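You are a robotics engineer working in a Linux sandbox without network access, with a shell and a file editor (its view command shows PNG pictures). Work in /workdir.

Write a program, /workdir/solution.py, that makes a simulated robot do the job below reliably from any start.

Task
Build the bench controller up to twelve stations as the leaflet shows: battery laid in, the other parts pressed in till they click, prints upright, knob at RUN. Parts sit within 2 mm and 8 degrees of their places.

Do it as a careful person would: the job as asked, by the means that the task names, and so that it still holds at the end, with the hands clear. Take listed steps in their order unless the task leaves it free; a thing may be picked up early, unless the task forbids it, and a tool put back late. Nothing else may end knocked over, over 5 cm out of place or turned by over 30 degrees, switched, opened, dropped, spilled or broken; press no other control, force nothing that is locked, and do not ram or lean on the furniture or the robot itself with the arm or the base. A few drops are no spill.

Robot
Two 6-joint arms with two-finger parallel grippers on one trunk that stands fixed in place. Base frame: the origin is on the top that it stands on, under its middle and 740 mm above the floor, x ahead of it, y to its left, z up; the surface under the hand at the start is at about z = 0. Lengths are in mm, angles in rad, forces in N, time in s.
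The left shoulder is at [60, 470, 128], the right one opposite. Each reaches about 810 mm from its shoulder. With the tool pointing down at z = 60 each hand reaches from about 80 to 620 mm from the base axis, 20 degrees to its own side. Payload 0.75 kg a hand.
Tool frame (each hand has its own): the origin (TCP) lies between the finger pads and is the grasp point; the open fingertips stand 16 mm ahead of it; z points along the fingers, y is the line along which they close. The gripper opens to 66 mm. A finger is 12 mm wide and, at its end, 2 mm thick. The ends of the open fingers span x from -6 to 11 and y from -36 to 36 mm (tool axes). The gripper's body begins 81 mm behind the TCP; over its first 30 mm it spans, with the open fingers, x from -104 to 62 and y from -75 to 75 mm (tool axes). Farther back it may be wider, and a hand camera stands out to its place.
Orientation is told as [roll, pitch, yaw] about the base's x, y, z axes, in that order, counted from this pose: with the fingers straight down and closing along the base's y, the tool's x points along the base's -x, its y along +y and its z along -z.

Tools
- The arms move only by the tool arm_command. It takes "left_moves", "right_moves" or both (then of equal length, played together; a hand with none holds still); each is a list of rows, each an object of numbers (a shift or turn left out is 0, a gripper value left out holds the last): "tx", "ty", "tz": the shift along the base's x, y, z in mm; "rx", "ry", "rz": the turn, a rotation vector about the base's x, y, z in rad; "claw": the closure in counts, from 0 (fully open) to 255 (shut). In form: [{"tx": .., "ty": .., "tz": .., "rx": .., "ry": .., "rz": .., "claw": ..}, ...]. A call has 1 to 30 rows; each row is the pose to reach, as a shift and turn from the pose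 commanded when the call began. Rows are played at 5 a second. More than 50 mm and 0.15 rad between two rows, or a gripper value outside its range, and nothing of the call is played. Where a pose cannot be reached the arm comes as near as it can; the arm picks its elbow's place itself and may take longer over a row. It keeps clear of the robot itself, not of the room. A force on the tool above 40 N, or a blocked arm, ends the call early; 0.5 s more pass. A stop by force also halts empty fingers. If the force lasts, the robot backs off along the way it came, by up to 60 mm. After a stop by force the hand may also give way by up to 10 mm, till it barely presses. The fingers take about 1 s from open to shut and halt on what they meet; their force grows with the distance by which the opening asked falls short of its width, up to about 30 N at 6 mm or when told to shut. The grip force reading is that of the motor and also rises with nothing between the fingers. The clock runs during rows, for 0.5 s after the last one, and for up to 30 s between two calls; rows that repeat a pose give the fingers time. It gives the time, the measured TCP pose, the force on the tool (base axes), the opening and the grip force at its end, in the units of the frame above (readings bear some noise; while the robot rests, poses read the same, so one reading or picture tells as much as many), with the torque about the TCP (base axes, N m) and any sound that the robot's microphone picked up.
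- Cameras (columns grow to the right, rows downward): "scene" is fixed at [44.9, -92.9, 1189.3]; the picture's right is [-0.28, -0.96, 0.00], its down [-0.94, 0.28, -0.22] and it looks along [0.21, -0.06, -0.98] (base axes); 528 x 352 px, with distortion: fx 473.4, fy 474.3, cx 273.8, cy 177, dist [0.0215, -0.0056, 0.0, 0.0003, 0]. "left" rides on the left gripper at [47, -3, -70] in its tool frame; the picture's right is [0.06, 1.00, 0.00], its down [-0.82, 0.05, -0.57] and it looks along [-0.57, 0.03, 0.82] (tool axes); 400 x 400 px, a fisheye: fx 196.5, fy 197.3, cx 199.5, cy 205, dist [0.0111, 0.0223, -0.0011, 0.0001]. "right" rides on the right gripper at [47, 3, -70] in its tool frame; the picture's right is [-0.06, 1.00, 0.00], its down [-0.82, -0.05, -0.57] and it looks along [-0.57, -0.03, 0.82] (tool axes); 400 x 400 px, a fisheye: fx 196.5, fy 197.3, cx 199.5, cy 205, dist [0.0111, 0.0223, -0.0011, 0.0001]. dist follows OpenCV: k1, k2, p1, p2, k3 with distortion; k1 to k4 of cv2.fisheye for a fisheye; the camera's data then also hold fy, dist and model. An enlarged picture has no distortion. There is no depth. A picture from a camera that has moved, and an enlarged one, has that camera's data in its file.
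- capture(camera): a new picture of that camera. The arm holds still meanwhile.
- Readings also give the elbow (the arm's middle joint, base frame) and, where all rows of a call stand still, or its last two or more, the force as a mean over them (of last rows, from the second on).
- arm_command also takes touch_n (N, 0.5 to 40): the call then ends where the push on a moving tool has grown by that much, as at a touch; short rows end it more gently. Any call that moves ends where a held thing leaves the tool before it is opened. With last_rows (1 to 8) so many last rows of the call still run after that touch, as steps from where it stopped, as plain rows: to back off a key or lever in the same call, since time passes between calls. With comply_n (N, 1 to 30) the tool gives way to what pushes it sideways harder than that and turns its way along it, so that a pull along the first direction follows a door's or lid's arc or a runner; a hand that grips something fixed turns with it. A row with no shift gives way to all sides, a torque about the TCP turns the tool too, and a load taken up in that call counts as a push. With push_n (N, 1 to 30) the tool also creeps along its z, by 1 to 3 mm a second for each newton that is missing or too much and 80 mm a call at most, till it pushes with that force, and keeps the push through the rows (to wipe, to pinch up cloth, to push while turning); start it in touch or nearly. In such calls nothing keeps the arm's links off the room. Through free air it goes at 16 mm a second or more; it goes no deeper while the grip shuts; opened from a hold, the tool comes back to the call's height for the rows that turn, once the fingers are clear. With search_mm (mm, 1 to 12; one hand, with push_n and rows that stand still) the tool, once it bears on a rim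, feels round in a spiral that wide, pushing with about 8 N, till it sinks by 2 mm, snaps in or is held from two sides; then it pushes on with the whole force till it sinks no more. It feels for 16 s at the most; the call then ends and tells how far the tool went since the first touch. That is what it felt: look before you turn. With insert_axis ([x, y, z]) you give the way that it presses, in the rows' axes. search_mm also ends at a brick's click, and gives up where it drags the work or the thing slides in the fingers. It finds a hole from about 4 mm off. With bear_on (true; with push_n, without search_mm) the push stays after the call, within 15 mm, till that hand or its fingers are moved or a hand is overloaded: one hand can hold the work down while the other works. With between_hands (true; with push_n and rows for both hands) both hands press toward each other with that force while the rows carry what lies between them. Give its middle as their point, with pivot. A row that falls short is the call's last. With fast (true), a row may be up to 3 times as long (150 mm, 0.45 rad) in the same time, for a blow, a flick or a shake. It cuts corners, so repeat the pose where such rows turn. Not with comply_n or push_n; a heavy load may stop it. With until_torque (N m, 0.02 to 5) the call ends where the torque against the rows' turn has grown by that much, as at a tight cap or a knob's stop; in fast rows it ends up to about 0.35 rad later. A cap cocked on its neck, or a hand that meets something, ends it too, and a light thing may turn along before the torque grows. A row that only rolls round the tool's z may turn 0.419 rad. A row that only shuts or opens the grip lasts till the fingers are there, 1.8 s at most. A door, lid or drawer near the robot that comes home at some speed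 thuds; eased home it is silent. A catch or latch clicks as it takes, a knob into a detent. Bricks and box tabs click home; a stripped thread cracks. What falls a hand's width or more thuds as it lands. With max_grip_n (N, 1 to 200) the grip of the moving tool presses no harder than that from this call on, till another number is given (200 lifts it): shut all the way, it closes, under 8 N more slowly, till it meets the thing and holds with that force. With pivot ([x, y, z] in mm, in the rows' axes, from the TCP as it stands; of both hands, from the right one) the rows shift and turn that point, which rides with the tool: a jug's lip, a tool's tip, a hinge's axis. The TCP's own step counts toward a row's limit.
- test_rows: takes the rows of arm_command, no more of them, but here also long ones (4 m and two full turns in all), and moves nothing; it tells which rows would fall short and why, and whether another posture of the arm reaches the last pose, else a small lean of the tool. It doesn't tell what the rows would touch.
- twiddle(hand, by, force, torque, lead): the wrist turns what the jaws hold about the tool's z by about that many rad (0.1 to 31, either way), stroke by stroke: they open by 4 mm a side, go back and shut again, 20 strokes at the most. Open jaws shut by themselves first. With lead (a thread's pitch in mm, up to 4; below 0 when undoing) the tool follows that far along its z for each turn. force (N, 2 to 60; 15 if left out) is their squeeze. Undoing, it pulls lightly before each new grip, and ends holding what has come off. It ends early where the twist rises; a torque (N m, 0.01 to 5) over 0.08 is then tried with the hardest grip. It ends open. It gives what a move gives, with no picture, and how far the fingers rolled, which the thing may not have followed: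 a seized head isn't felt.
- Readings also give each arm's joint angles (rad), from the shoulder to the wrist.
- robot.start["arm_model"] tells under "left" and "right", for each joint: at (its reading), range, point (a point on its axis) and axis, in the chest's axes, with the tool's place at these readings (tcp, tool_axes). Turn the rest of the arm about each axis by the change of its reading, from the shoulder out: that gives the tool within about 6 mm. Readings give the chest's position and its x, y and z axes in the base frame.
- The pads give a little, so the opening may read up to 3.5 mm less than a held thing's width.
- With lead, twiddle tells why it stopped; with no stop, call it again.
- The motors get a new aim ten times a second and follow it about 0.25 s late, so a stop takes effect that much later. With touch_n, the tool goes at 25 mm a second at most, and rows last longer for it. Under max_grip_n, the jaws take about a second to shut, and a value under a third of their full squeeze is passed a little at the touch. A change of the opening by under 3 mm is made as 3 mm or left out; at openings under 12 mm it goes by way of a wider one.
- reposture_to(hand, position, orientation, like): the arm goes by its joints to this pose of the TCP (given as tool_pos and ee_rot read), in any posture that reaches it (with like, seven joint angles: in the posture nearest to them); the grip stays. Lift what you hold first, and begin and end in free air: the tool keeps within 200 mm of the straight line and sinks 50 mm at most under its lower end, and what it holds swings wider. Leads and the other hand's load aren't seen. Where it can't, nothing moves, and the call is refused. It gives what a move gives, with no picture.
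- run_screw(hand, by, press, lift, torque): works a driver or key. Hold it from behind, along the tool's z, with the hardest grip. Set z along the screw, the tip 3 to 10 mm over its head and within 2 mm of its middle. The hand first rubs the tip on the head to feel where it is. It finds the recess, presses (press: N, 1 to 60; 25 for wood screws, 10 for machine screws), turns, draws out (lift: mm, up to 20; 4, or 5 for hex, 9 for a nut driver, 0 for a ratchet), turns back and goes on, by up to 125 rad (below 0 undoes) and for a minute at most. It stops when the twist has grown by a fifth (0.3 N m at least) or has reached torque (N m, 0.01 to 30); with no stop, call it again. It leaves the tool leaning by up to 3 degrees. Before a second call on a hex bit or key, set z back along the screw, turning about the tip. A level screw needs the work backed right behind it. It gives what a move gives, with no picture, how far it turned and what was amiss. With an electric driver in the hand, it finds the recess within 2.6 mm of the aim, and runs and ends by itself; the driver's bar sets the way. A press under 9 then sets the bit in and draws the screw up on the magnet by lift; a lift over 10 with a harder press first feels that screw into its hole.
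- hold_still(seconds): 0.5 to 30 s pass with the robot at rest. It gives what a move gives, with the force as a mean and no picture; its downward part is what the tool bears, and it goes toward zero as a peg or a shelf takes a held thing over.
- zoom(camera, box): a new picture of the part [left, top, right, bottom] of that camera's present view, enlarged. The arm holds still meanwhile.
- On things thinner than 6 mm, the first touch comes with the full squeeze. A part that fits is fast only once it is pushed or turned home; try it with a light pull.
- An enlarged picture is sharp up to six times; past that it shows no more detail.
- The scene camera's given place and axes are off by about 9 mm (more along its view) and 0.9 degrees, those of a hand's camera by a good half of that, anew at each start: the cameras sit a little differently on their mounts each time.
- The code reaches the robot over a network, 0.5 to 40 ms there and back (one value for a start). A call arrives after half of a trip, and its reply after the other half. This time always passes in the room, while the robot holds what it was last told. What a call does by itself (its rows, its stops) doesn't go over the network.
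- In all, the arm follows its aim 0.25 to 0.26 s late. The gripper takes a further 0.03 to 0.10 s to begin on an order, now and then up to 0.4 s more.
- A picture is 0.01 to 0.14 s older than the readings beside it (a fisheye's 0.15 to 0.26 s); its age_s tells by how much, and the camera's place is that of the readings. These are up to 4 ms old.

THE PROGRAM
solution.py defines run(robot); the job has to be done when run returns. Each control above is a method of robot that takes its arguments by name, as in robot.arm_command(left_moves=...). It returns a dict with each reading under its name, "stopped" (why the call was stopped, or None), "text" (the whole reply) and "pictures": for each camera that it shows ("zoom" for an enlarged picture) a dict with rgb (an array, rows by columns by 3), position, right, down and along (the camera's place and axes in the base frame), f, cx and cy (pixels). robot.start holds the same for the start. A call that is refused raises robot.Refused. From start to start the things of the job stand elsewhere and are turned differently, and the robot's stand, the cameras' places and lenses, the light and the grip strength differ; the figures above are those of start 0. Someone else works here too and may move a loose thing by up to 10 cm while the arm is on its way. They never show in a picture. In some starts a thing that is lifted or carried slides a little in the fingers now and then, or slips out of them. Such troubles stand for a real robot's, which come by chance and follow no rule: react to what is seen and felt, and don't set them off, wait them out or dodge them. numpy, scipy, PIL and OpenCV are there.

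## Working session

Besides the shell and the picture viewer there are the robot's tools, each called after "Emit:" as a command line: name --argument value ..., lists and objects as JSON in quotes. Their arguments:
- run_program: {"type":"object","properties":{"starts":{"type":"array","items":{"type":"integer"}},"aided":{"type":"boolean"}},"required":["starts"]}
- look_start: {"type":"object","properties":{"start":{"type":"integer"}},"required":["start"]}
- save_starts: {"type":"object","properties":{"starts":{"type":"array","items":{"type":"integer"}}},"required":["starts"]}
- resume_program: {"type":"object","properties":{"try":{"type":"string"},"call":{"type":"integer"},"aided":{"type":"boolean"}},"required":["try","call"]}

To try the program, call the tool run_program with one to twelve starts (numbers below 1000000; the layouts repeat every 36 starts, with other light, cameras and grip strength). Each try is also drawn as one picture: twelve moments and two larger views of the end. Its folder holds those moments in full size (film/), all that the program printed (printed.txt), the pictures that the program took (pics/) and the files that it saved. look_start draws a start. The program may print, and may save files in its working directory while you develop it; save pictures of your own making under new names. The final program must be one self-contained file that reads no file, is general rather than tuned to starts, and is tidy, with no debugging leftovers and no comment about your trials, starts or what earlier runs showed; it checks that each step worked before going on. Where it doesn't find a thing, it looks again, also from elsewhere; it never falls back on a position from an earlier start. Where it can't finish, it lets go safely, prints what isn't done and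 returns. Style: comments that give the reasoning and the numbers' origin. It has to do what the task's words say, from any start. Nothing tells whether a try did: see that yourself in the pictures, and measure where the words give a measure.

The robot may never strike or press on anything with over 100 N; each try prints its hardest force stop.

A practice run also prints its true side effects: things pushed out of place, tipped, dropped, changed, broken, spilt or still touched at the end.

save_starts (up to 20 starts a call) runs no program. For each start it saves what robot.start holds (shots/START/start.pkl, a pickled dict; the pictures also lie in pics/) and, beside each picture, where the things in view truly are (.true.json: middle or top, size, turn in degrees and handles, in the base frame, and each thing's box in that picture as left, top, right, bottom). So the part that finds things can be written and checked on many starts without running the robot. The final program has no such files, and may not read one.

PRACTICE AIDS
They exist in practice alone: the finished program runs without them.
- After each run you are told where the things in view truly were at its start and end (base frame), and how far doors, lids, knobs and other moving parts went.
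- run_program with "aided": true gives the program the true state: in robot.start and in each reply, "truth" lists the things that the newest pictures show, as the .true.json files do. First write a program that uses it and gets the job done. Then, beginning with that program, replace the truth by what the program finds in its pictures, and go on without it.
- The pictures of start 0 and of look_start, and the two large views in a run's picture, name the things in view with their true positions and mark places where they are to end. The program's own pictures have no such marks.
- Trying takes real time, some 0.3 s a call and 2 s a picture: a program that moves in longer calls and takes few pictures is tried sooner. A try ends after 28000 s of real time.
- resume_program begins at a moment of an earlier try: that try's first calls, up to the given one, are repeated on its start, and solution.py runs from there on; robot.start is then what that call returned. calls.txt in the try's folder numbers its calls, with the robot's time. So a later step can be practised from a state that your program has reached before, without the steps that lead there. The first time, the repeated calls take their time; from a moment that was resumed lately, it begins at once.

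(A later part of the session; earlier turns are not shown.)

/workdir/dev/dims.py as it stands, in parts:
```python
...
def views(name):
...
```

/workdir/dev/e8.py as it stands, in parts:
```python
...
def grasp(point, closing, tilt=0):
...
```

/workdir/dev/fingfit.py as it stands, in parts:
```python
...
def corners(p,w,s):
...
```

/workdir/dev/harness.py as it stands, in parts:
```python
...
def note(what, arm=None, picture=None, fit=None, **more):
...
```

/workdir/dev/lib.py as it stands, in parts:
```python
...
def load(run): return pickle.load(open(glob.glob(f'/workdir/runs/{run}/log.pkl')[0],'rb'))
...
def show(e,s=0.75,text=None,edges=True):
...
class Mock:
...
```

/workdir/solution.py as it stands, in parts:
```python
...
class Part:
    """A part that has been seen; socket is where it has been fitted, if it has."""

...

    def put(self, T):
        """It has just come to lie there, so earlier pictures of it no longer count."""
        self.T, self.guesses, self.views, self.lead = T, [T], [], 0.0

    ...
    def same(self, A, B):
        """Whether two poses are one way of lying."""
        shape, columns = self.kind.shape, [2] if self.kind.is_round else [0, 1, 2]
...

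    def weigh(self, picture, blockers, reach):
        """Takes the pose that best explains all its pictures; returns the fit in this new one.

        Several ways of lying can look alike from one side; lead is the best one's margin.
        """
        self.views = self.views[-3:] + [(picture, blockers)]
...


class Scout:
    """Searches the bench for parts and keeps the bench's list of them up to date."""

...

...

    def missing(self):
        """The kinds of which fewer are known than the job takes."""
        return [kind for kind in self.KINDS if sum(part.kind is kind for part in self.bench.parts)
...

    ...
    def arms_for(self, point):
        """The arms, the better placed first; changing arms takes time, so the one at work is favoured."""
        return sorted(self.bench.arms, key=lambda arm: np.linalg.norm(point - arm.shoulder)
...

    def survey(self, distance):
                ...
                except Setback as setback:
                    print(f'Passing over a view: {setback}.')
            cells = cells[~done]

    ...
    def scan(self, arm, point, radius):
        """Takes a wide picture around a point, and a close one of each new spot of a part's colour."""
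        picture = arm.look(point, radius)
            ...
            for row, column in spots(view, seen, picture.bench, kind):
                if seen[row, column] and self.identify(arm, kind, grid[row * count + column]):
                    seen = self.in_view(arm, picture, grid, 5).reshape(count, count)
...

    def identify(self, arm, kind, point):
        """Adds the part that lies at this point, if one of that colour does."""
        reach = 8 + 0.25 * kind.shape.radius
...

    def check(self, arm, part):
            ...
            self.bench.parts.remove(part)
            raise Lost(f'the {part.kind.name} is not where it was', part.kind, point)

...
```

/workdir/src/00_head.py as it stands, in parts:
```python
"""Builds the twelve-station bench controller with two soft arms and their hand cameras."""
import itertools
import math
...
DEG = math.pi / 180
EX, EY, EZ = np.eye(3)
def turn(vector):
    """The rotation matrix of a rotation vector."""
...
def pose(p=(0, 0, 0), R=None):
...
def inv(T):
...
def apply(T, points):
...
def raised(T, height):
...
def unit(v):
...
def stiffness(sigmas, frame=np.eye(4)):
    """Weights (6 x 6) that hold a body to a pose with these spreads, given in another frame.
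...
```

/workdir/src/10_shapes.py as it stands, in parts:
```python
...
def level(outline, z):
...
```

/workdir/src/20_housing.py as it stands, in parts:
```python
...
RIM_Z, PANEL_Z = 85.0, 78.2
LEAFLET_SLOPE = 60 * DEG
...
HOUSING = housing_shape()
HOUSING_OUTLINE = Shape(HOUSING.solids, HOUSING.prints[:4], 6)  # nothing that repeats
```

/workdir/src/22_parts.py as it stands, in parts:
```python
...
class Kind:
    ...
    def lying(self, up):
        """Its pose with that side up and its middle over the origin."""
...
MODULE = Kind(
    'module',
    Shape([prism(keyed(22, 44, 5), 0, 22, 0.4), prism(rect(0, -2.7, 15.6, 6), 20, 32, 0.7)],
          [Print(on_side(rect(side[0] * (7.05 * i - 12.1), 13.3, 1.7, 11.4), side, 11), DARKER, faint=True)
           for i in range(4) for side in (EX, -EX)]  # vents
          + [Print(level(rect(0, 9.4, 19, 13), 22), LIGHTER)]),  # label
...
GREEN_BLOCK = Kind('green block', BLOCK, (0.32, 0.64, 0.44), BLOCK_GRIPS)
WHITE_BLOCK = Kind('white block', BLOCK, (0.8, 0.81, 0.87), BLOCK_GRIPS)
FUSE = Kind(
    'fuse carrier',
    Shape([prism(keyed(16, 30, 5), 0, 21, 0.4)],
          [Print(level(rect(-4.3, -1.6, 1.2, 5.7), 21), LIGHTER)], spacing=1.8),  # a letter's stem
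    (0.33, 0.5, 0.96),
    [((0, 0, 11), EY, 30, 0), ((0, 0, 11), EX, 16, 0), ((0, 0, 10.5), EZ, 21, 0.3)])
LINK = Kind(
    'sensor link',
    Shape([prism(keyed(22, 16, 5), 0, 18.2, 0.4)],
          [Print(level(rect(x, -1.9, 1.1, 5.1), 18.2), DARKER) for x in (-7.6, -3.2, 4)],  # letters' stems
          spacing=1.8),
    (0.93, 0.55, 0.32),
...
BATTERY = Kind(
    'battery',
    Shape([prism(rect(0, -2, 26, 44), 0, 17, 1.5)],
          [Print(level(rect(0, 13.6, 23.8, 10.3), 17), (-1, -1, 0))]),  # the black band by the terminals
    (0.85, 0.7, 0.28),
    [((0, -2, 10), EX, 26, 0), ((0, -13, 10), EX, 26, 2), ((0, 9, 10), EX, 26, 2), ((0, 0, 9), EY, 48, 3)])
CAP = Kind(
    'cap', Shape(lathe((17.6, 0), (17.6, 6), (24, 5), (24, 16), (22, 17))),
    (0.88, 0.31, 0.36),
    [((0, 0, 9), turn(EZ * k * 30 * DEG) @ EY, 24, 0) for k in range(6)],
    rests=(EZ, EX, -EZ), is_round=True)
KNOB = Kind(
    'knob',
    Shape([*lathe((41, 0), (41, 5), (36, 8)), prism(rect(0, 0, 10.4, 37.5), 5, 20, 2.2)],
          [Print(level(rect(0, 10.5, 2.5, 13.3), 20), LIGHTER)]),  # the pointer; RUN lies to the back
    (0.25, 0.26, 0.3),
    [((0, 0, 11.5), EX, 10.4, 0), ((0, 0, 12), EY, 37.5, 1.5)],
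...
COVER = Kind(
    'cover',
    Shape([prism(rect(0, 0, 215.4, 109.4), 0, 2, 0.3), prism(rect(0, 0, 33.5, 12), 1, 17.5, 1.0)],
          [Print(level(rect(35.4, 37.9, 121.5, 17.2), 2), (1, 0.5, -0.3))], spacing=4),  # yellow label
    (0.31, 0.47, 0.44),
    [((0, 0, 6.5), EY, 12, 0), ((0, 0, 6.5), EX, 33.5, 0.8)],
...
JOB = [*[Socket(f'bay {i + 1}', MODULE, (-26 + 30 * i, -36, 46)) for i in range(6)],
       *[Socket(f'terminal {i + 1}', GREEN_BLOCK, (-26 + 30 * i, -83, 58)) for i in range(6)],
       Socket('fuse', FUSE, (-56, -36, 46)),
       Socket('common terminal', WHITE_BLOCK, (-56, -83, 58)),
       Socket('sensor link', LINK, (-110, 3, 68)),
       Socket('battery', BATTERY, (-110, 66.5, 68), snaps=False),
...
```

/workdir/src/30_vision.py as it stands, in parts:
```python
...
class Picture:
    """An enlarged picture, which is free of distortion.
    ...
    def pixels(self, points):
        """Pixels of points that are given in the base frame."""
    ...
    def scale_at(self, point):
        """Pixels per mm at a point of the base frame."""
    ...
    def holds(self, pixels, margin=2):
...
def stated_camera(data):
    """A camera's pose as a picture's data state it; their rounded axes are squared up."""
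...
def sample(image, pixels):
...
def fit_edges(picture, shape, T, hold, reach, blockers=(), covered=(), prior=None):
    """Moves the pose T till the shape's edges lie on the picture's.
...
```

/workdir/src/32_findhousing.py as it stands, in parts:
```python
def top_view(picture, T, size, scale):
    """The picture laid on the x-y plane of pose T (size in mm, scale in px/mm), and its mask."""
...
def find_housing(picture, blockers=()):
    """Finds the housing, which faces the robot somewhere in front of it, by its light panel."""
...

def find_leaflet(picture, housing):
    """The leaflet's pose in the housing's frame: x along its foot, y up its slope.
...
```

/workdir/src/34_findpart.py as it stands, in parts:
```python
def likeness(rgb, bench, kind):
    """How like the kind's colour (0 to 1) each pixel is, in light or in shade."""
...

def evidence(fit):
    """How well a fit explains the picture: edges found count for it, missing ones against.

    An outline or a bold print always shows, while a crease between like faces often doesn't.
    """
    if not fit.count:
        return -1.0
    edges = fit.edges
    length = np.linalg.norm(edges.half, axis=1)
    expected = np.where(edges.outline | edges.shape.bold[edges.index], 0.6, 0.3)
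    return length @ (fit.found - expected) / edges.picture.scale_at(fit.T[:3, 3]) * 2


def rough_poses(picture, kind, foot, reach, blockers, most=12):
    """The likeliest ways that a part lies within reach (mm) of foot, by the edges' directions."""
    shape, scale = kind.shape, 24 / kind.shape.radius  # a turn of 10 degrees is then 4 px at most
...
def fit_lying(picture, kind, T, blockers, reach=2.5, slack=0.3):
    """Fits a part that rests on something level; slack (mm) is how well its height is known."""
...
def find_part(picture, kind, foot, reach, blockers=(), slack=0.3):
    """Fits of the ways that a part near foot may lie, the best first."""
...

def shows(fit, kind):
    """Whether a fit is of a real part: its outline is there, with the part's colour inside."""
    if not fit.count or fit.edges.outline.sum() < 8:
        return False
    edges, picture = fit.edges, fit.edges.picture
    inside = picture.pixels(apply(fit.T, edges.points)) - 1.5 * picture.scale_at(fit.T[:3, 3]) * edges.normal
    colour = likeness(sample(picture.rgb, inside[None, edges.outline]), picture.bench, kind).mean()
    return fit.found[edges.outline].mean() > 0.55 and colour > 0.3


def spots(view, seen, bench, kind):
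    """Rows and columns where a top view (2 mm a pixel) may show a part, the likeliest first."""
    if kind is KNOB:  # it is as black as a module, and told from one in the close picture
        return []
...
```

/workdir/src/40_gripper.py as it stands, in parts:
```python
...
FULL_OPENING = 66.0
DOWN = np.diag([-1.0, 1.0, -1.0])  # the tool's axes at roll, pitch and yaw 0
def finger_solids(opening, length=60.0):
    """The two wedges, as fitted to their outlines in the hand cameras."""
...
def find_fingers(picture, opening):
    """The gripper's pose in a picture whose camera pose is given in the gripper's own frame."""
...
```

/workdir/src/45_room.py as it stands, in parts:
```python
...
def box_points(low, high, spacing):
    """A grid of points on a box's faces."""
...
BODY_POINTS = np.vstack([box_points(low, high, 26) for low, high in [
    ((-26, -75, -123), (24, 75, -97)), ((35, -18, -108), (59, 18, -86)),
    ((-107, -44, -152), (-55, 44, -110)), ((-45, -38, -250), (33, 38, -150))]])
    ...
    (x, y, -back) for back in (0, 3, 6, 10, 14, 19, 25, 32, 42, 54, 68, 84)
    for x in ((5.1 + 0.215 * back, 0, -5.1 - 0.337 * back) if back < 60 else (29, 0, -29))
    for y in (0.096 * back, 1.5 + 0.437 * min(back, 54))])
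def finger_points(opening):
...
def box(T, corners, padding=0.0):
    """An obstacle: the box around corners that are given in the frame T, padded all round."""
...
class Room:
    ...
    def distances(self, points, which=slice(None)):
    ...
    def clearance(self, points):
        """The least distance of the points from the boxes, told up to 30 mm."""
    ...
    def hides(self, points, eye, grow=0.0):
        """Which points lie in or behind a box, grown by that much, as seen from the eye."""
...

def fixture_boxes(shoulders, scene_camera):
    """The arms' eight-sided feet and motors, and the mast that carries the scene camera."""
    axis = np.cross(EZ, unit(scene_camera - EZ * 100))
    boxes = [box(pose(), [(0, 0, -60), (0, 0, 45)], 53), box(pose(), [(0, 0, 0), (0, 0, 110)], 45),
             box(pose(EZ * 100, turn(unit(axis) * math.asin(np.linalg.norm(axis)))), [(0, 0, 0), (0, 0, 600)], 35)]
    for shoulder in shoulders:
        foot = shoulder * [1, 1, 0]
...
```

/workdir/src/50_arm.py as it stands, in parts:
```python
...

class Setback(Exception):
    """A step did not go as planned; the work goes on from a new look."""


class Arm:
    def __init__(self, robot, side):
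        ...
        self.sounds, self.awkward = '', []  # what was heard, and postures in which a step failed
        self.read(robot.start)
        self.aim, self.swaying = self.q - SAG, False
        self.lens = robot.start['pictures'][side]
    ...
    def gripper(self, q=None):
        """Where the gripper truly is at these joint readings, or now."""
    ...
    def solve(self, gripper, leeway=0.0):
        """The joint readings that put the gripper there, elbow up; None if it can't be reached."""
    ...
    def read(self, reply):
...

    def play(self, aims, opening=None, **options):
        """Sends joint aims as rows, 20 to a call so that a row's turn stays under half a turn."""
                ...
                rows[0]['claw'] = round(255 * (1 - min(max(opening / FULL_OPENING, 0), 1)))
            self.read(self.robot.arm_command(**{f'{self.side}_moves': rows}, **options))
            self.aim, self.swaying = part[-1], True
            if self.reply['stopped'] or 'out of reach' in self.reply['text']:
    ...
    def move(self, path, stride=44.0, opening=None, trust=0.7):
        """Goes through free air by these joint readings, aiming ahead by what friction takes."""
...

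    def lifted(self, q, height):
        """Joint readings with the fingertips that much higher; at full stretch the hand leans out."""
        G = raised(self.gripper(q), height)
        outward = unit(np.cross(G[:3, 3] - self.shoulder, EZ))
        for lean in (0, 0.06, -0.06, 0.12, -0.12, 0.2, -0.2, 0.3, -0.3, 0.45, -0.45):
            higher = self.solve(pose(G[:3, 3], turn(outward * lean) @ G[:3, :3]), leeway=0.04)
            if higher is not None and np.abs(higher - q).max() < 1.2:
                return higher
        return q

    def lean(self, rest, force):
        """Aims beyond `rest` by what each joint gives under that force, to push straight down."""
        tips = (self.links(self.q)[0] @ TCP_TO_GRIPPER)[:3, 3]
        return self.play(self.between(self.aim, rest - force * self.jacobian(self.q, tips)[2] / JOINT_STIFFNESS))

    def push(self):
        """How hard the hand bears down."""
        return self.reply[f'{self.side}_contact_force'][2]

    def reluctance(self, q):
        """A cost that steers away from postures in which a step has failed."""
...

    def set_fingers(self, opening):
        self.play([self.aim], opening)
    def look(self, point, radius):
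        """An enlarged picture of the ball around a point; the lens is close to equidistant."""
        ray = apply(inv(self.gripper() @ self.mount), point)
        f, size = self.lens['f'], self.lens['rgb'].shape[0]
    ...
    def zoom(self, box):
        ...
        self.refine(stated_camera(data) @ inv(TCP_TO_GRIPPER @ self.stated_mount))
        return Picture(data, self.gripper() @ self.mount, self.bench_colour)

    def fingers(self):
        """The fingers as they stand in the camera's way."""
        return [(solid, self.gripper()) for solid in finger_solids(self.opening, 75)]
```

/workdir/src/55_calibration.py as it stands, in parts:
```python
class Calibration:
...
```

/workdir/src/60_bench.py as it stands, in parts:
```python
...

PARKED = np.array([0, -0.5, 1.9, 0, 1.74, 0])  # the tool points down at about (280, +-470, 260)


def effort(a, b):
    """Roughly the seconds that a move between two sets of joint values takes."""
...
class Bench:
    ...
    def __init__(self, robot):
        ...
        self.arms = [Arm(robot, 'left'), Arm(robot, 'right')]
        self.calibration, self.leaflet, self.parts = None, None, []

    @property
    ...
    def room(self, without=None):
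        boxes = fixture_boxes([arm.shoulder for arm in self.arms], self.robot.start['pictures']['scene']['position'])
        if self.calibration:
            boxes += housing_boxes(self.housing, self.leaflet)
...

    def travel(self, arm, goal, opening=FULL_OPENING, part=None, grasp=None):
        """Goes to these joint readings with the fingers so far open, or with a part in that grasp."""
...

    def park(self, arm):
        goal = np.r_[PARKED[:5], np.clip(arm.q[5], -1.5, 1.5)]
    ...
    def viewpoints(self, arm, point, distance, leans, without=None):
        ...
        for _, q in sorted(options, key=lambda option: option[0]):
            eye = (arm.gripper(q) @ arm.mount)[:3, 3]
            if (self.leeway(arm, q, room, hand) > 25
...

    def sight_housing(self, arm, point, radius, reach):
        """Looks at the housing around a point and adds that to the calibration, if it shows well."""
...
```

View /workdir/tmp/m.png

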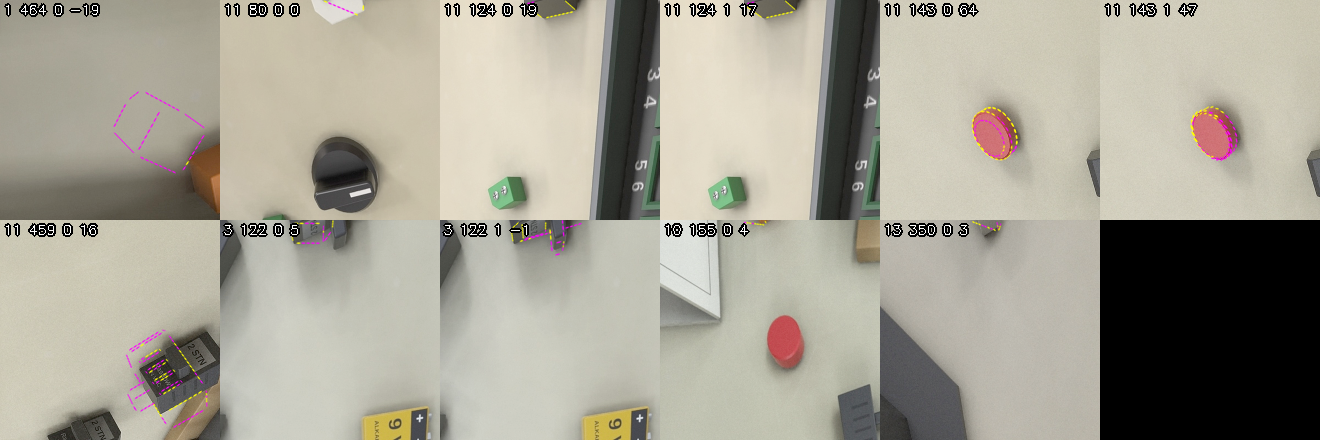

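```bash
cd /workdir && cat > dev/t.py <<'EOF'
exec(open('/workdir/dev/ds.py').read())
ims=[show([e for e in load(r) if e['what']=='scene'][0],1,edges=False) for r in ('014_start16','014_start13')]
cv2.imwrite('tmp/m.png',mont(ims,2))
print([tuple(np.round(Mock(k).start['pictures']['scene']['position']).astype(int).tolist()) for k in range(18)])
EOF
python dev/t.py
```

```text
[(45, -93, 1189), (-110, -680, 1331), (-112, -510, 949), (-293, -530, 798), (-55, 441, 1074), (-121, -432, 975), (-190, -713, 823), (-357, -538, 754), (-123, 686, 894), (-63, -506, 1000), (-135, 796, 851), (-94, -626, 1013), (-200, 807, 1188), (-206, -758, 778), (-214, -430, 940), (-36, 578, 1024), (-280, -940, 1207), (-294, -504, 966)]
```

View /workdir/tmp/m.png

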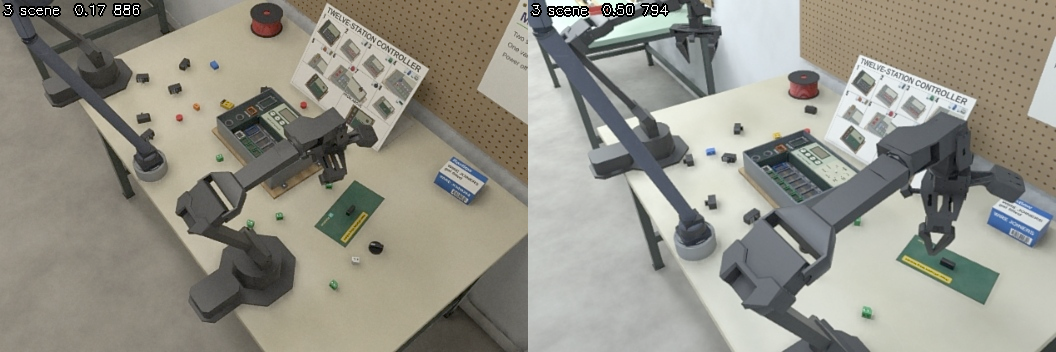

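```bash
cd /workdir && cat > dev/ed.py <<'EOF'
def sub(p, *pairs):
    p = '/workdir/' + p; s = open(p).read()
    for a, b in zip(pairs[::2], pairs[1::2]):
        assert s.count(a) == 1, (p, s.count(a), a[:60])
        s = s.replace(a, b)
    open(p, 'w').write(s)
def cut(p, start, end, new):
    """replace from `start` up to (not including) `end` (None = end of file)"""
    p = '/workdir/' + p; s = open(p).read(); assert s.count(start) == 1, (p, s.count(start), start)
    i = s.index(start); j = s.index(end, i + 1) if end else len(s)
    open(p, 'w').write(s[:i] + new + s[j:])
EOF
python - <<'EOF'
exec(open('dev/ed.py').read())
cut('src/32_findhousing.py','def find_leaflet',None,'''def find_leaflet(views, housing):
    """The leaflet's pose in the housing's frame: x along its foot, y up its slope.

    It stands behind the housing, and the two dark figures in its lowest row give it away.
    """
    spots = np.array(list(itertools.product(np.arange(-204, 205, 12), np.arange(12, 97, 12))))
    dark = (np.abs(np.abs(spots) - [101, 53]) < [46, 33]).all(1)
    shifts = level(np.array(list(itertools.product(range(-140, 141, 4), range(160, 341, 3)))), 0)
    turns = [pose(R=turn(EZ * yaw * DEG) @ turn(EX * LEAFLET_SLOPE)) for yaw in range(-16, 17)]
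    scores = np.zeros((len(turns), len(shifts)))
    for picture, blockers in views:
        grey = cv2.GaussianBlur(picture.rgb.mean(2), (0, 0), 1)
        for solid, place in blockers:
            outline = cv2.convexHull(picture.pixels(apply(place, solid.corners)).astype(np.int32))
            cv2.fillConvexPoly(grey, outline, float(np.median(picture.rgb)))
        for score, T in zip(scores, turns):
            seen = sample(grey, picture.pixels(apply(housing, apply(T, level(spots, 0)) + shifts[:, None])))
            score += seen[:, ~dark].mean(1) - seen[:, dark].mean(1)
    row, column = np.unravel_index(scores.argmax(), scores.shape)
    return pose(shifts[column]) @ turns[row]


''')
cut('src/34_findpart.py','def evidence','def rough_poses','''def evidence(fit):
    """How well a fit explains the picture, in mm of edge: found ones count, missing ones count against.

    An outline always shows, while a crease between like faces often doesn't. Bold prints count
    double, as they tell ways of lying apart that have the same outline.
    """
    if not fit.count:
        return -1.0
    edges = fit.edges
    length = 2 * np.linalg.norm(edges.half, axis=1) / edges.picture.scale_at(fit.T[:3, 3])
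    return length @ np.select([edges.outline, edges.shape.bold[edges.index]],
                              [fit.found - 0.35, 2 * fit.found - 0.5], fit.found - 0.15)


''')
cut('src/34_findpart.py','def shows','def spots','''def shows(fit, kind):
    """Whether a fit is of a real part: its outline is there, with the part's colour inside."""
    if evidence(fit) < 20 or fit.edges.outline.sum() < 8:
        return False
    edges, picture = fit.edges, fit.edges.picture
    inside = picture.pixels(apply(fit.T, edges.points)) - 1.5 * picture.scale_at(fit.T[:3, 3]) * edges.normal
    colours = sample(picture.rgb, inside[None, edges.outline])
    if kind is WHITE_BLOCK and np.median(colours / picture.bench) < 0.42:  # black has the same hue
        return False
    return fit.found[edges.outline].mean() > 0.5 and likeness(colours, picture.bench, kind).mean() > 0.3


''')
sub('src/45_room.py','''    for x in ((5.1 + 0.215 * back, 0, -5.1 - 0.337 * back) if back < 60 else (29, 0, -29))''','''    for x in np.array([-1, 0, 1]) * min(5.1 + 0.337 * back, 29)''')
cut('src/45_room.py','def fixture_boxes','    for shoulder in','''def fixture_boxes(shoulders, scene_camera):
    """The arms' eight-sided feet and motors, and the mast that carries the scene camera."""
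    mast, axis = pose(np.mean(shoulders, 0) * [1, 1, 0] - EX * 60), np.cross(EZ, unit(scene_camera - EZ * 100))
    boom = mast @ pose(EZ * 100, turn(unit(axis) * math.asin(np.linalg.norm(axis))))
    boxes = [box(mast, [EZ * -60, EZ * 45], 53), box(mast, [EZ * 0, EZ * 110], 45), box(boom, [EZ * 0, EZ * 600], 35)]
''')
cut('src/50_arm.py','    def lifted','    def lean','''    def lifted(self, q, height):
        """Joint readings with the fingertips that much higher; at full stretch the hand leans out."""
        G = raised(self.gripper(q), height)
        outward = unit(np.cross(G[:3, 3] - self.shoulder, EZ))
        for lean in sorted(np.linspace(-0.6, 0.6, 121), key=abs):
            higher = self.solve(pose(G[:3, 3], turn(outward * lean) @ G[:3, :3]), leeway=0.05)
            if higher is not None and np.abs(higher - q).max() < 1.2:
                return higher
        return q

    def glide(self, q, heights):
        """Moves the fingertips up or down, through these heights over their place at q."""
        self.move([self.lifted(q, height) for height in heights])

    def rise(self):
        self.glide(self.q, (4, 10, 19, 31, 45))

''')
sub('src/50_arm.py','''            self.read(self.robot.arm_command(**{f'{self.side}_moves': rows}, **options))
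''','''            try:
                self.read(self.robot.arm_command(**{f'{self.side}_moves': rows}))
            except self.robot.Refused as refusal:
                raise Setback(f'a move was refused: {refusal}') from refusal
''','def play(self, aims, opening=None, **options):','def play(self, aims, opening=None):',
'''        self.read(robot.start)
''','''        self.part, self.grasp = None, None  # what it holds, and how
        self.read(robot.start)
''','''    def set_fingers(self''','''    def is_parked(self):
        return np.abs(self.q - PARKED)[:3].max() < 0.1

    def camera(self, q=None):
        return self.gripper(q) @ self.mount

    def set_fingers(self''','inv(self.gripper() @ self.mount), point','inv(self.camera()), point','Picture(data, self.gripper() @ self.mount,','Picture(data, self.camera(),',
'''

class Setback''','''PARKED = np.array([0, -0.5, 1.9, 0, 1.74, 0])  # the tool points down at about (280, +-470, 260)


class Setback''','''    def fingers(self):
        """The fingers as they stand in the camera's way."""
        return [(solid, self.gripper()) for solid in finger_solids(self.opening, 75)]
''','''    def look_wide(self):
        return self.zoom(np.array([0.08, 0.08, 0.92, 0.92]) * self.lens['rgb'].shape[0])

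    def fingers(self):
        """The fingers as they stand in the camera's way."""
        return [(solid, self.gripper()) for solid in finger_solids(self.opening, 75)]

    def sees(self, q, points, room, margin):
        """Which points its camera shows well at q with the fingers open, with so many mm to spare."""
        camera = self.camera(q)
        rays = unit(points - camera[:3, 3])
        # Enlarged pictures reach 52 degrees from the lens's axis, and flat views tell little.
        seen = (rays @ camera[:3, 2] > math.cos((46 - margin / 5) * DEG)) & (rays[:, 2] < -0.6)
        for solid in finger_solids(FULL_OPENING, 75):  # three times nearer, so a third of the margin
            seen[seen] = ~solid.hides(apply(inv(self.gripper(q)), points[seen]), self.mount[:3, 3], margin / 3)
        seen[seen] = ~room.hides(points[seen], camera[:3, 3], margin * 0.7)
        return seen

    def load_pose(self):
        return self.gripper() @ inv(self.grasp.T)
''')
sub('src/60_bench.py','''PARKED = np.array([0, -0.5, 1.9, 0, 1.74, 0])  # the tool points down at about (280, +-470, 260)


''','','''        self.calibration, self.leaflet, self.parts = None, None, []
''','''        self.calibration, self.parts = None, []
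        self.leaflet = pose(EY * 190, turn(EX * LEAFLET_SLOPE))  # taken as close till it is seen
''','''        boxes = fixture_boxes([arm.shoulder for arm in self.arms], self.robot.start['pictures']['scene']['position'])
''','''        boxes = fixture_boxes([apply(arm.stand, arm.shoulder) for arm in self.arms],
                              np.array(self.robot.start['pictures']['scene']['position']))
''','(arm.gripper(q) @ arm.mount)[:3, 3]','arm.camera(q)[:3, 3]')
cut('src/60_bench.py','    def travel','    def park','''    def travel(self, arm, goal, opening=FULL_OPENING):
        """Goes to these joint readings with what it holds, or else with the fingers so far open."""
        for other in self.arms:
            if other is not arm and not other.is_parked():
                self.park(other)
        hand = [BODY_POINTS, finger_points(arm.opening if arm.part else opening)]
        if arm.part:
            hand.append(apply(inv(arm.grasp.T), arm.part.hull))
        way = self.route(arm, goal, self.room(arm.part), np.vstack(hand))
        if way is None:
            arm.awkward.append(goal)
            raise Setback(f'no clear way for the {arm.side} arm')
        arm.move(way, opening=None if arm.part else opening)

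''')
cut('src/60_bench.py','    def sight_housing',None,'''    def overlook(self, arm, point, distance, places):
        """Goes to the viewpoint for a point from which most of these places show; False if none."""
        room = self.room()
        options = list(itertools.islice(self.viewpoints(arm, point, distance, (0, 20, 35, 50)), 30))
        if options:
            self.travel(arm, max(options, key=lambda q: math.sqrt(arm.sees(q, places, room, 14).sum())
                                 - 0.5 * effort(arm.q, q)))
        return bool(options)

    def first_sight(self):
        """The housing's rough pose by the scene camera or, if an arm hides it there, by a hand's."""
        data = self.robot.capture(camera='scene')['pictures']['scene']
        fit = find_housing(Picture(data, stated_camera(data)))
        for height, arm in itertools.product((260, 200), self.arms):
            if fit.support < 0.33:  # a wrong fit finds a fifth of the edges at most
                across = turn(EX * -arm.sign * 30 * DEG) @ turn(EZ * -arm.sign * 90 * DEG) @ DOWN
                self.travel(arm, arm.reach(pose((330, 0.7 * height * arm.sign, height), across)))
                fit = find_housing(arm.look_wide(), arm.fingers())
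                note('lookout', arm, fit.edges and fit.edges.picture, fit)
        if fit.support < 0.33:
            raise Setback('the housing was not found')
        return fit.T

    def sight_housing(self, arm, point, radius, reach):
        """Looks at the housing around a point and adds that to the calibration, if it shows well."""
        picture, blockers = arm.look(point, radius), arm.fingers()
        hold, scale = stiffness([20] * 3 + [0.1] * 3), picture.scale_at(point)
        rough = fit_edges(picture, HOUSING_OUTLINE, self.housing, hold, reach * scale, blockers)
        fit = fit_edges(picture, HOUSING, rough.T, hold, 2.5 * scale, blockers)
        if fit.support < 0.6:
            fit = fit_edges(picture, HOUSING, find_housing(picture, blockers).T, hold, 3, blockers)
        note('housing', arm, picture, fit)
        if fit.support < 0.6 or fit.count < 120:
            return False
        self.calibration.add(arm, picture, fit)
        return True

    def sight_fingers(self, arm):
        picture = arm.zoom((100, 130, 300, 330))
        picture.camera = arm.mount
        arm.bench_colour = np.percentile(picture.rgb.reshape(-1, 3), 75, axis=0)
        fit = find_fingers(picture, arm.opening)
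        note('fingers', arm, picture, fit)
        if fit.support > 0.8:
            self.calibration.add(arm, picture, fit, of_fingers=True)
        return fit.support > 0.8

    def calibrate_arm(self, arm):
        found = 0
        for x, roll in itertools.product((330, 430), (0, 1, 2, -1, -2)):  # till bare bench is behind them
            if found < 2:
                self.travel(arm, arm.reach(pose((x, 470 * arm.sign, 110), turn(EZ * roll) @ DOWN)))
                found += self.sight_fingers(arm)
        postures = []
        for x, y, distance, lean in CALIBRATION_VIEWS * 2:
            point = apply(self.housing, (x, y, RIM_Z))
            options = list(itertools.islice(self.viewpoints(arm, point, distance, (lean, lean + 20)), 40))
            if options:  # the more the postures differ, the better the joints' errors are told apart
                self.travel(arm, max(options, key=lambda q: min([np.linalg.norm(q - p) for p in postures], default=0)
                                     - 0.2 * effort(arm.q, q)))
                if self.sight_housing(arm, point, 0.75 * (distance + 90), reach=30 if len(postures) < 2 else 8):
                    postures.append(arm.q)
            if len(postures) == len(CALIBRATION_VIEWS):
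                break
        if len(postures) < 3:
            raise Setback(f'the {arm.side} camera does not show the housing well enough')

    def get_ready(self):
        """Calibrates both arms on the housing and finds the leaflet."""
        # The hand that is further over on its own side goes first, out of the other's way.
        for arm in sorted(self.arms, key=lambda arm: -arm.sign * arm.gripper()[1, 3]):
            self.park(arm)
        self.calibration, views = Calibration(self.arms, self.first_sight()), []
        for arm in self.arms:
            self.calibrate_arm(arm)
            foot = apply(self.housing, box_points((-240, 240, 20), (240, 280, 80), 20))
            self.overlook(arm, apply(self.housing, (0, 190, 50)), 260, foot - self.housing[:3, 1] * 90)
            views.append((arm.look_wide(), arm.fingers()))
            note('leaflet', arm, views[-1][0])
        self.leaflet = find_leaflet(views, self.housing)


''')
sub('src/60_bench.py','def effort(','''# Places of the housing to look at, from how far, and with what lean of the tool in degrees.
CALIBRATION_VIEWS = [(0, 0, 220, 0), (0, 0, 150, 25), (-60, -60, 100, 0), (40, 40, 110, 35),
                     (60, -60, 100, 20), (-80, 40, 120, 40), (0, -40, 90, 0), (0, 0, 130, 30)]


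def effort(''','''            foot = apply(self.housing, box_points((-240, 240, 20), (240, 280, 80), 20))
            self.overlook(arm, apply(self.housing, (0, 190, 50)), 260, foot - self.housing[:3, 1] * 90)
''','''            before_leaflet = apply(self.housing, box_points((-240, 170, 60), (240, 200, 100), 20))
            self.overlook(arm, before_leaflet.mean(0), 240, before_leaflet)
''')
EOF
cat > src/65_scout.py <<'EOF'
# ---------------------------------------------------------------------------------------------
# Finding the loose parts with the hand cameras.
# ---------------------------------------------------------------------------------------------

class Lost(Setback):
    """A part has to be looked for, beginning at the point."""

    def __init__(self, text, point):
        super().__init__(text)
        self.point = point


class Part:
    """A part that has been seen; socket is where it has been fitted, if it has."""

    def __init__(self, kind, T):
        self.kind, self.socket = kind, None
        self.hull = box_points(kind.shape.corners.min(0), kind.shape.corners.max(0), 12)
        self.put(T)

    def put(self, T):
        """It has just come to lie there, so earlier pictures of it no longer count."""
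        self.T, self.guesses, self.views, self.lead = T, [T], [], 0.0

    @property
    def middle(self):
        return apply(self.T, self.kind.shape.middle)

    def same(self, A, B):
        """Whether two poses are one way of lying."""
        shape, columns = self.kind.shape, [2] if self.kind.is_round else [0, 1, 2]
        return (np.linalg.norm(apply(A, shape.middle) - apply(B, shape.middle)) < 5
                and np.abs(A[:3, columns] - B[:3, columns]).max() < 0.3)

    def weigh(self, picture, blockers, reach):
        """Takes the pose that best explains all its pictures; returns the fit in this new one.

        Several ways of lying can look alike from one side; lead is the best one's margin.
        """
        self.views = self.views[-3:] + [(picture, blockers)]
        found = find_part(picture, self.kind, self.middle * [1, 1, 0], reach, blockers)
        tried, ranking = [], []
        for T in [fit.T for fit in found[:5]] + self.guesses:
            if not any(self.same(T, other) for other in tried):
                tried.append(T)
                fits = [fit_lying(view, self.kind, T, hiding) for view, hiding in self.views]
                ranking.append((sum(map(evidence, fits)), fits[-1]))
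        ranking.sort(key=lambda entry: -entry[0])
        score, best = ranking[0]
        self.lead = score - max([s for s, fit in ranking if not self.same(fit.T, best.T)], default=0)
        self.T, self.guesses = best.T, [fit.T for _, fit in ranking[:5]]
        return best


class Scout:
    """Searches the bench for parts and keeps the bench's list of them up to date."""

    KINDS = [COVER, BATTERY, LINK, CAP, FUSE, GREEN_BLOCK, MODULE, KNOB, WHITE_BLOCK]

    def __init__(self, bench):
        self.bench = bench

    def missing(self):
        """The kinds of which fewer are known than the job takes."""
        return [kind for kind in self.KINDS if sum(part.kind is kind for part in self.bench.parts)
                < sum(socket.kind is kind for socket in JOB)]

    def in_range(self, points):
        """Which points are in reach on the bench, which is 1.4 m wide with the housing in its middle."""
        x, y, _ = apply(inv(self.bench.housing), points).T
        reach = np.min([np.linalg.norm(points - arm.shoulder, axis=1) for arm in self.bench.arms], 0)
        return (np.abs(x) < 650) & (y < 330) & (points[:, 0] > 0) & (reach < 720)

    def arms_for(self, point):
        """The arms, the better placed first; changing arms takes time, so the one at work is favoured."""
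        return sorted(self.bench.arms, key=lambda arm: np.linalg.norm(point - arm.shoulder) + 150 * arm.is_parked())

    def survey(self, distance, start, radius=math.inf):
        """Scans the bench around start from that far, till nothing is missing or all of it is seen."""
        bench = self.bench
        cells = level(np.array(list(itertools.product(range(10, 720, 25), range(-825, 826, 25)))), 10)
        cells = cells[self.in_range(cells) & (bench.room().distances(cells).min(0) > 12)
                      & (np.linalg.norm((cells - start)[:, :2], axis=1) < radius)]
        while len(cells) and self.missing():
            # Next comes the place with the most unseen bench around it, and not far to go.
            apart = np.linalg.norm(cells[:, None] - cells, axis=2)
            start = cells[np.argmax(np.sqrt((apart < 0.7 * distance).sum(1)) - np.linalg.norm(cells - start, axis=1) / 90)]
            try:
                nearby = cells[np.linalg.norm(cells - start, axis=1) < 1.5 * distance]
                arm = next((arm for arm in self.arms_for(start) if bench.overlook(arm, start, distance, nearby)), None)
                unseen = self.sweep(arm, cells) if arm else cells
            except Setback as setback:
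                print(f'Passing over a view: {setback}.')
                unseen = cells
            cells = unseen if len(unseen) < len(cells) else cells[np.linalg.norm(cells - start, axis=1) > 55]

    def sweep(self, arm, cells):
        """Scans all the cells that show from where the arm is; returns the others."""
        left = arm.sees(arm.q, cells, self.bench.room(), 14)
        unseen, radius = cells[~left], 0.55 * arm.camera()[2, 3]
        while left.any():
            todo = cells[left]
            point = todo[(np.linalg.norm(todo[:, None] - todo, axis=2) < radius).sum(1).argmax()]
            picture = self.scan(arm, point, radius)
            left &= ~picture.holds(picture.pixels(cells), 16) & (cells != point).any(1)
        return unseen

    def scan(self, arm, point, radius):
        """Takes a wide picture around a point, and a close one of each new spot of a part's colour."""
        picture = arm.look(point, radius)
        plane, count = pose((*point[:2], 10)), round(1.8 * radius)
        view, inside = top_view(picture, plane, (2 * count, 2 * count), 0.5)
        across = np.arange(count) * 2 + 1 - count
        grid = apply(plane, np.dstack([*np.meshgrid(across, across), np.zeros((count, count))]))
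        inside[inside] = self.in_range(grid[inside])

        def bare():
            seen = inside.copy()
            seen[inside] = arm.sees(arm.q, grid[inside], self.bench.room(), 5)
            return seen

        seen = bare()
        if seen.sum() > 2000:
            arm.bench_colour = picture.bench = np.percentile(view[seen], 70, axis=0)
        note('scan', arm, picture, point=point, radius=radius)
        for kind in self.KINDS:
            # Any part may have been moved here, but the white one has too many lookalikes to try them all.
            if kind is not WHITE_BLOCK or kind in self.missing():
                for spot in spots(view, seen, picture.bench, kind):
                    if seen[spot] and self.identify(arm, kind, grid[spot]):
                        seen = bare()
        return picture

    def identify(self, arm, kind, point):
        """Adds the part that lies at this point, if one of that colour does."""
        reach = 8 + 0.25 * kind.shape.radius
        radius = kind.shape.radius + reach
        picture = arm.look(point, radius + 10)
        blockers = self.bench.blockers(arm, picture, point, radius)
        rivals = [Part(k, pose(point * [1, 1, 0]) @ k.rests[0]) for k in ([MODULE, KNOB] if kind is MODULE else [kind])]
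        fit, part = max(((part.weigh(picture, blockers, reach), part) for part in rivals),
                        key=lambda entry: evidence(entry[0]))
        is_new = shows(fit, part.kind) and self.bench.room().clearance(part.middle[None]) > 3
        note('identify', arm, picture, fit, name=part.kind.name, point=point, ok=is_new, lead=part.lead, ev=evidence(fit))
        if is_new:
            self.bench.parts.append(part)
        return is_new

    def check(self, arm, part):
        """Looks at a known part from where the arm is; False if it doesn't show there."""
        point, radius = part.middle, part.kind.shape.radius + 8
        picture = arm.look(point, radius + 8)
        trial = copy.copy(part)
        fit = trial.weigh(picture, self.bench.blockers(arm, picture, point, radius, part), 6)
        note('check', arm, picture, fit, name=part.kind.name, point=point, ok=shows(fit, part.kind), lead=trial.lead, ev=evidence(fit))
        if not shows(fit, part.kind):
            return False
        vars(part).update(vars(trial))
        return True

    def examine(self, part):
        """Looks at a part from as new a side as can be reached; it is lost if it doesn't show twice."""
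        point = part.middle
        sides = [unit(view.camera[:3, 3] - point) for view, _ in part.views]

        def merit(arm, q):
            side = unit(arm.camera(q)[:3, 3] - point)
            return (min([np.linalg.norm(side - s) for s in sides] + [0.9]) - 2 * max(0.62 - side[2], 0)
                    - 0.1 * effort(arm.q, q) - arm.reluctance(q))

        misses = 0
        for arm, distance in itertools.product(self.arms_for(point), (55, 100, 160)):
            options = list(self.bench.viewpoints(arm, point, distance + part.kind.shape.radius, (0, 20, 40), part))
            if options and misses < 2:
                self.bench.travel(arm, max(options, key=lambda q: merit(arm, q)))
                if self.check(arm, part):
                    return
                sides.append(unit(arm.camera()[:3, 3] - point))
                misses += 1
        self.bench.parts.remove(part)
        raise Lost(f'the {part.kind.name} is not where it was', point)


EOF
sed -i 's/^import itertools/import copy\nimport itertools/' src/00_head.py
```

```text
(no output)
```

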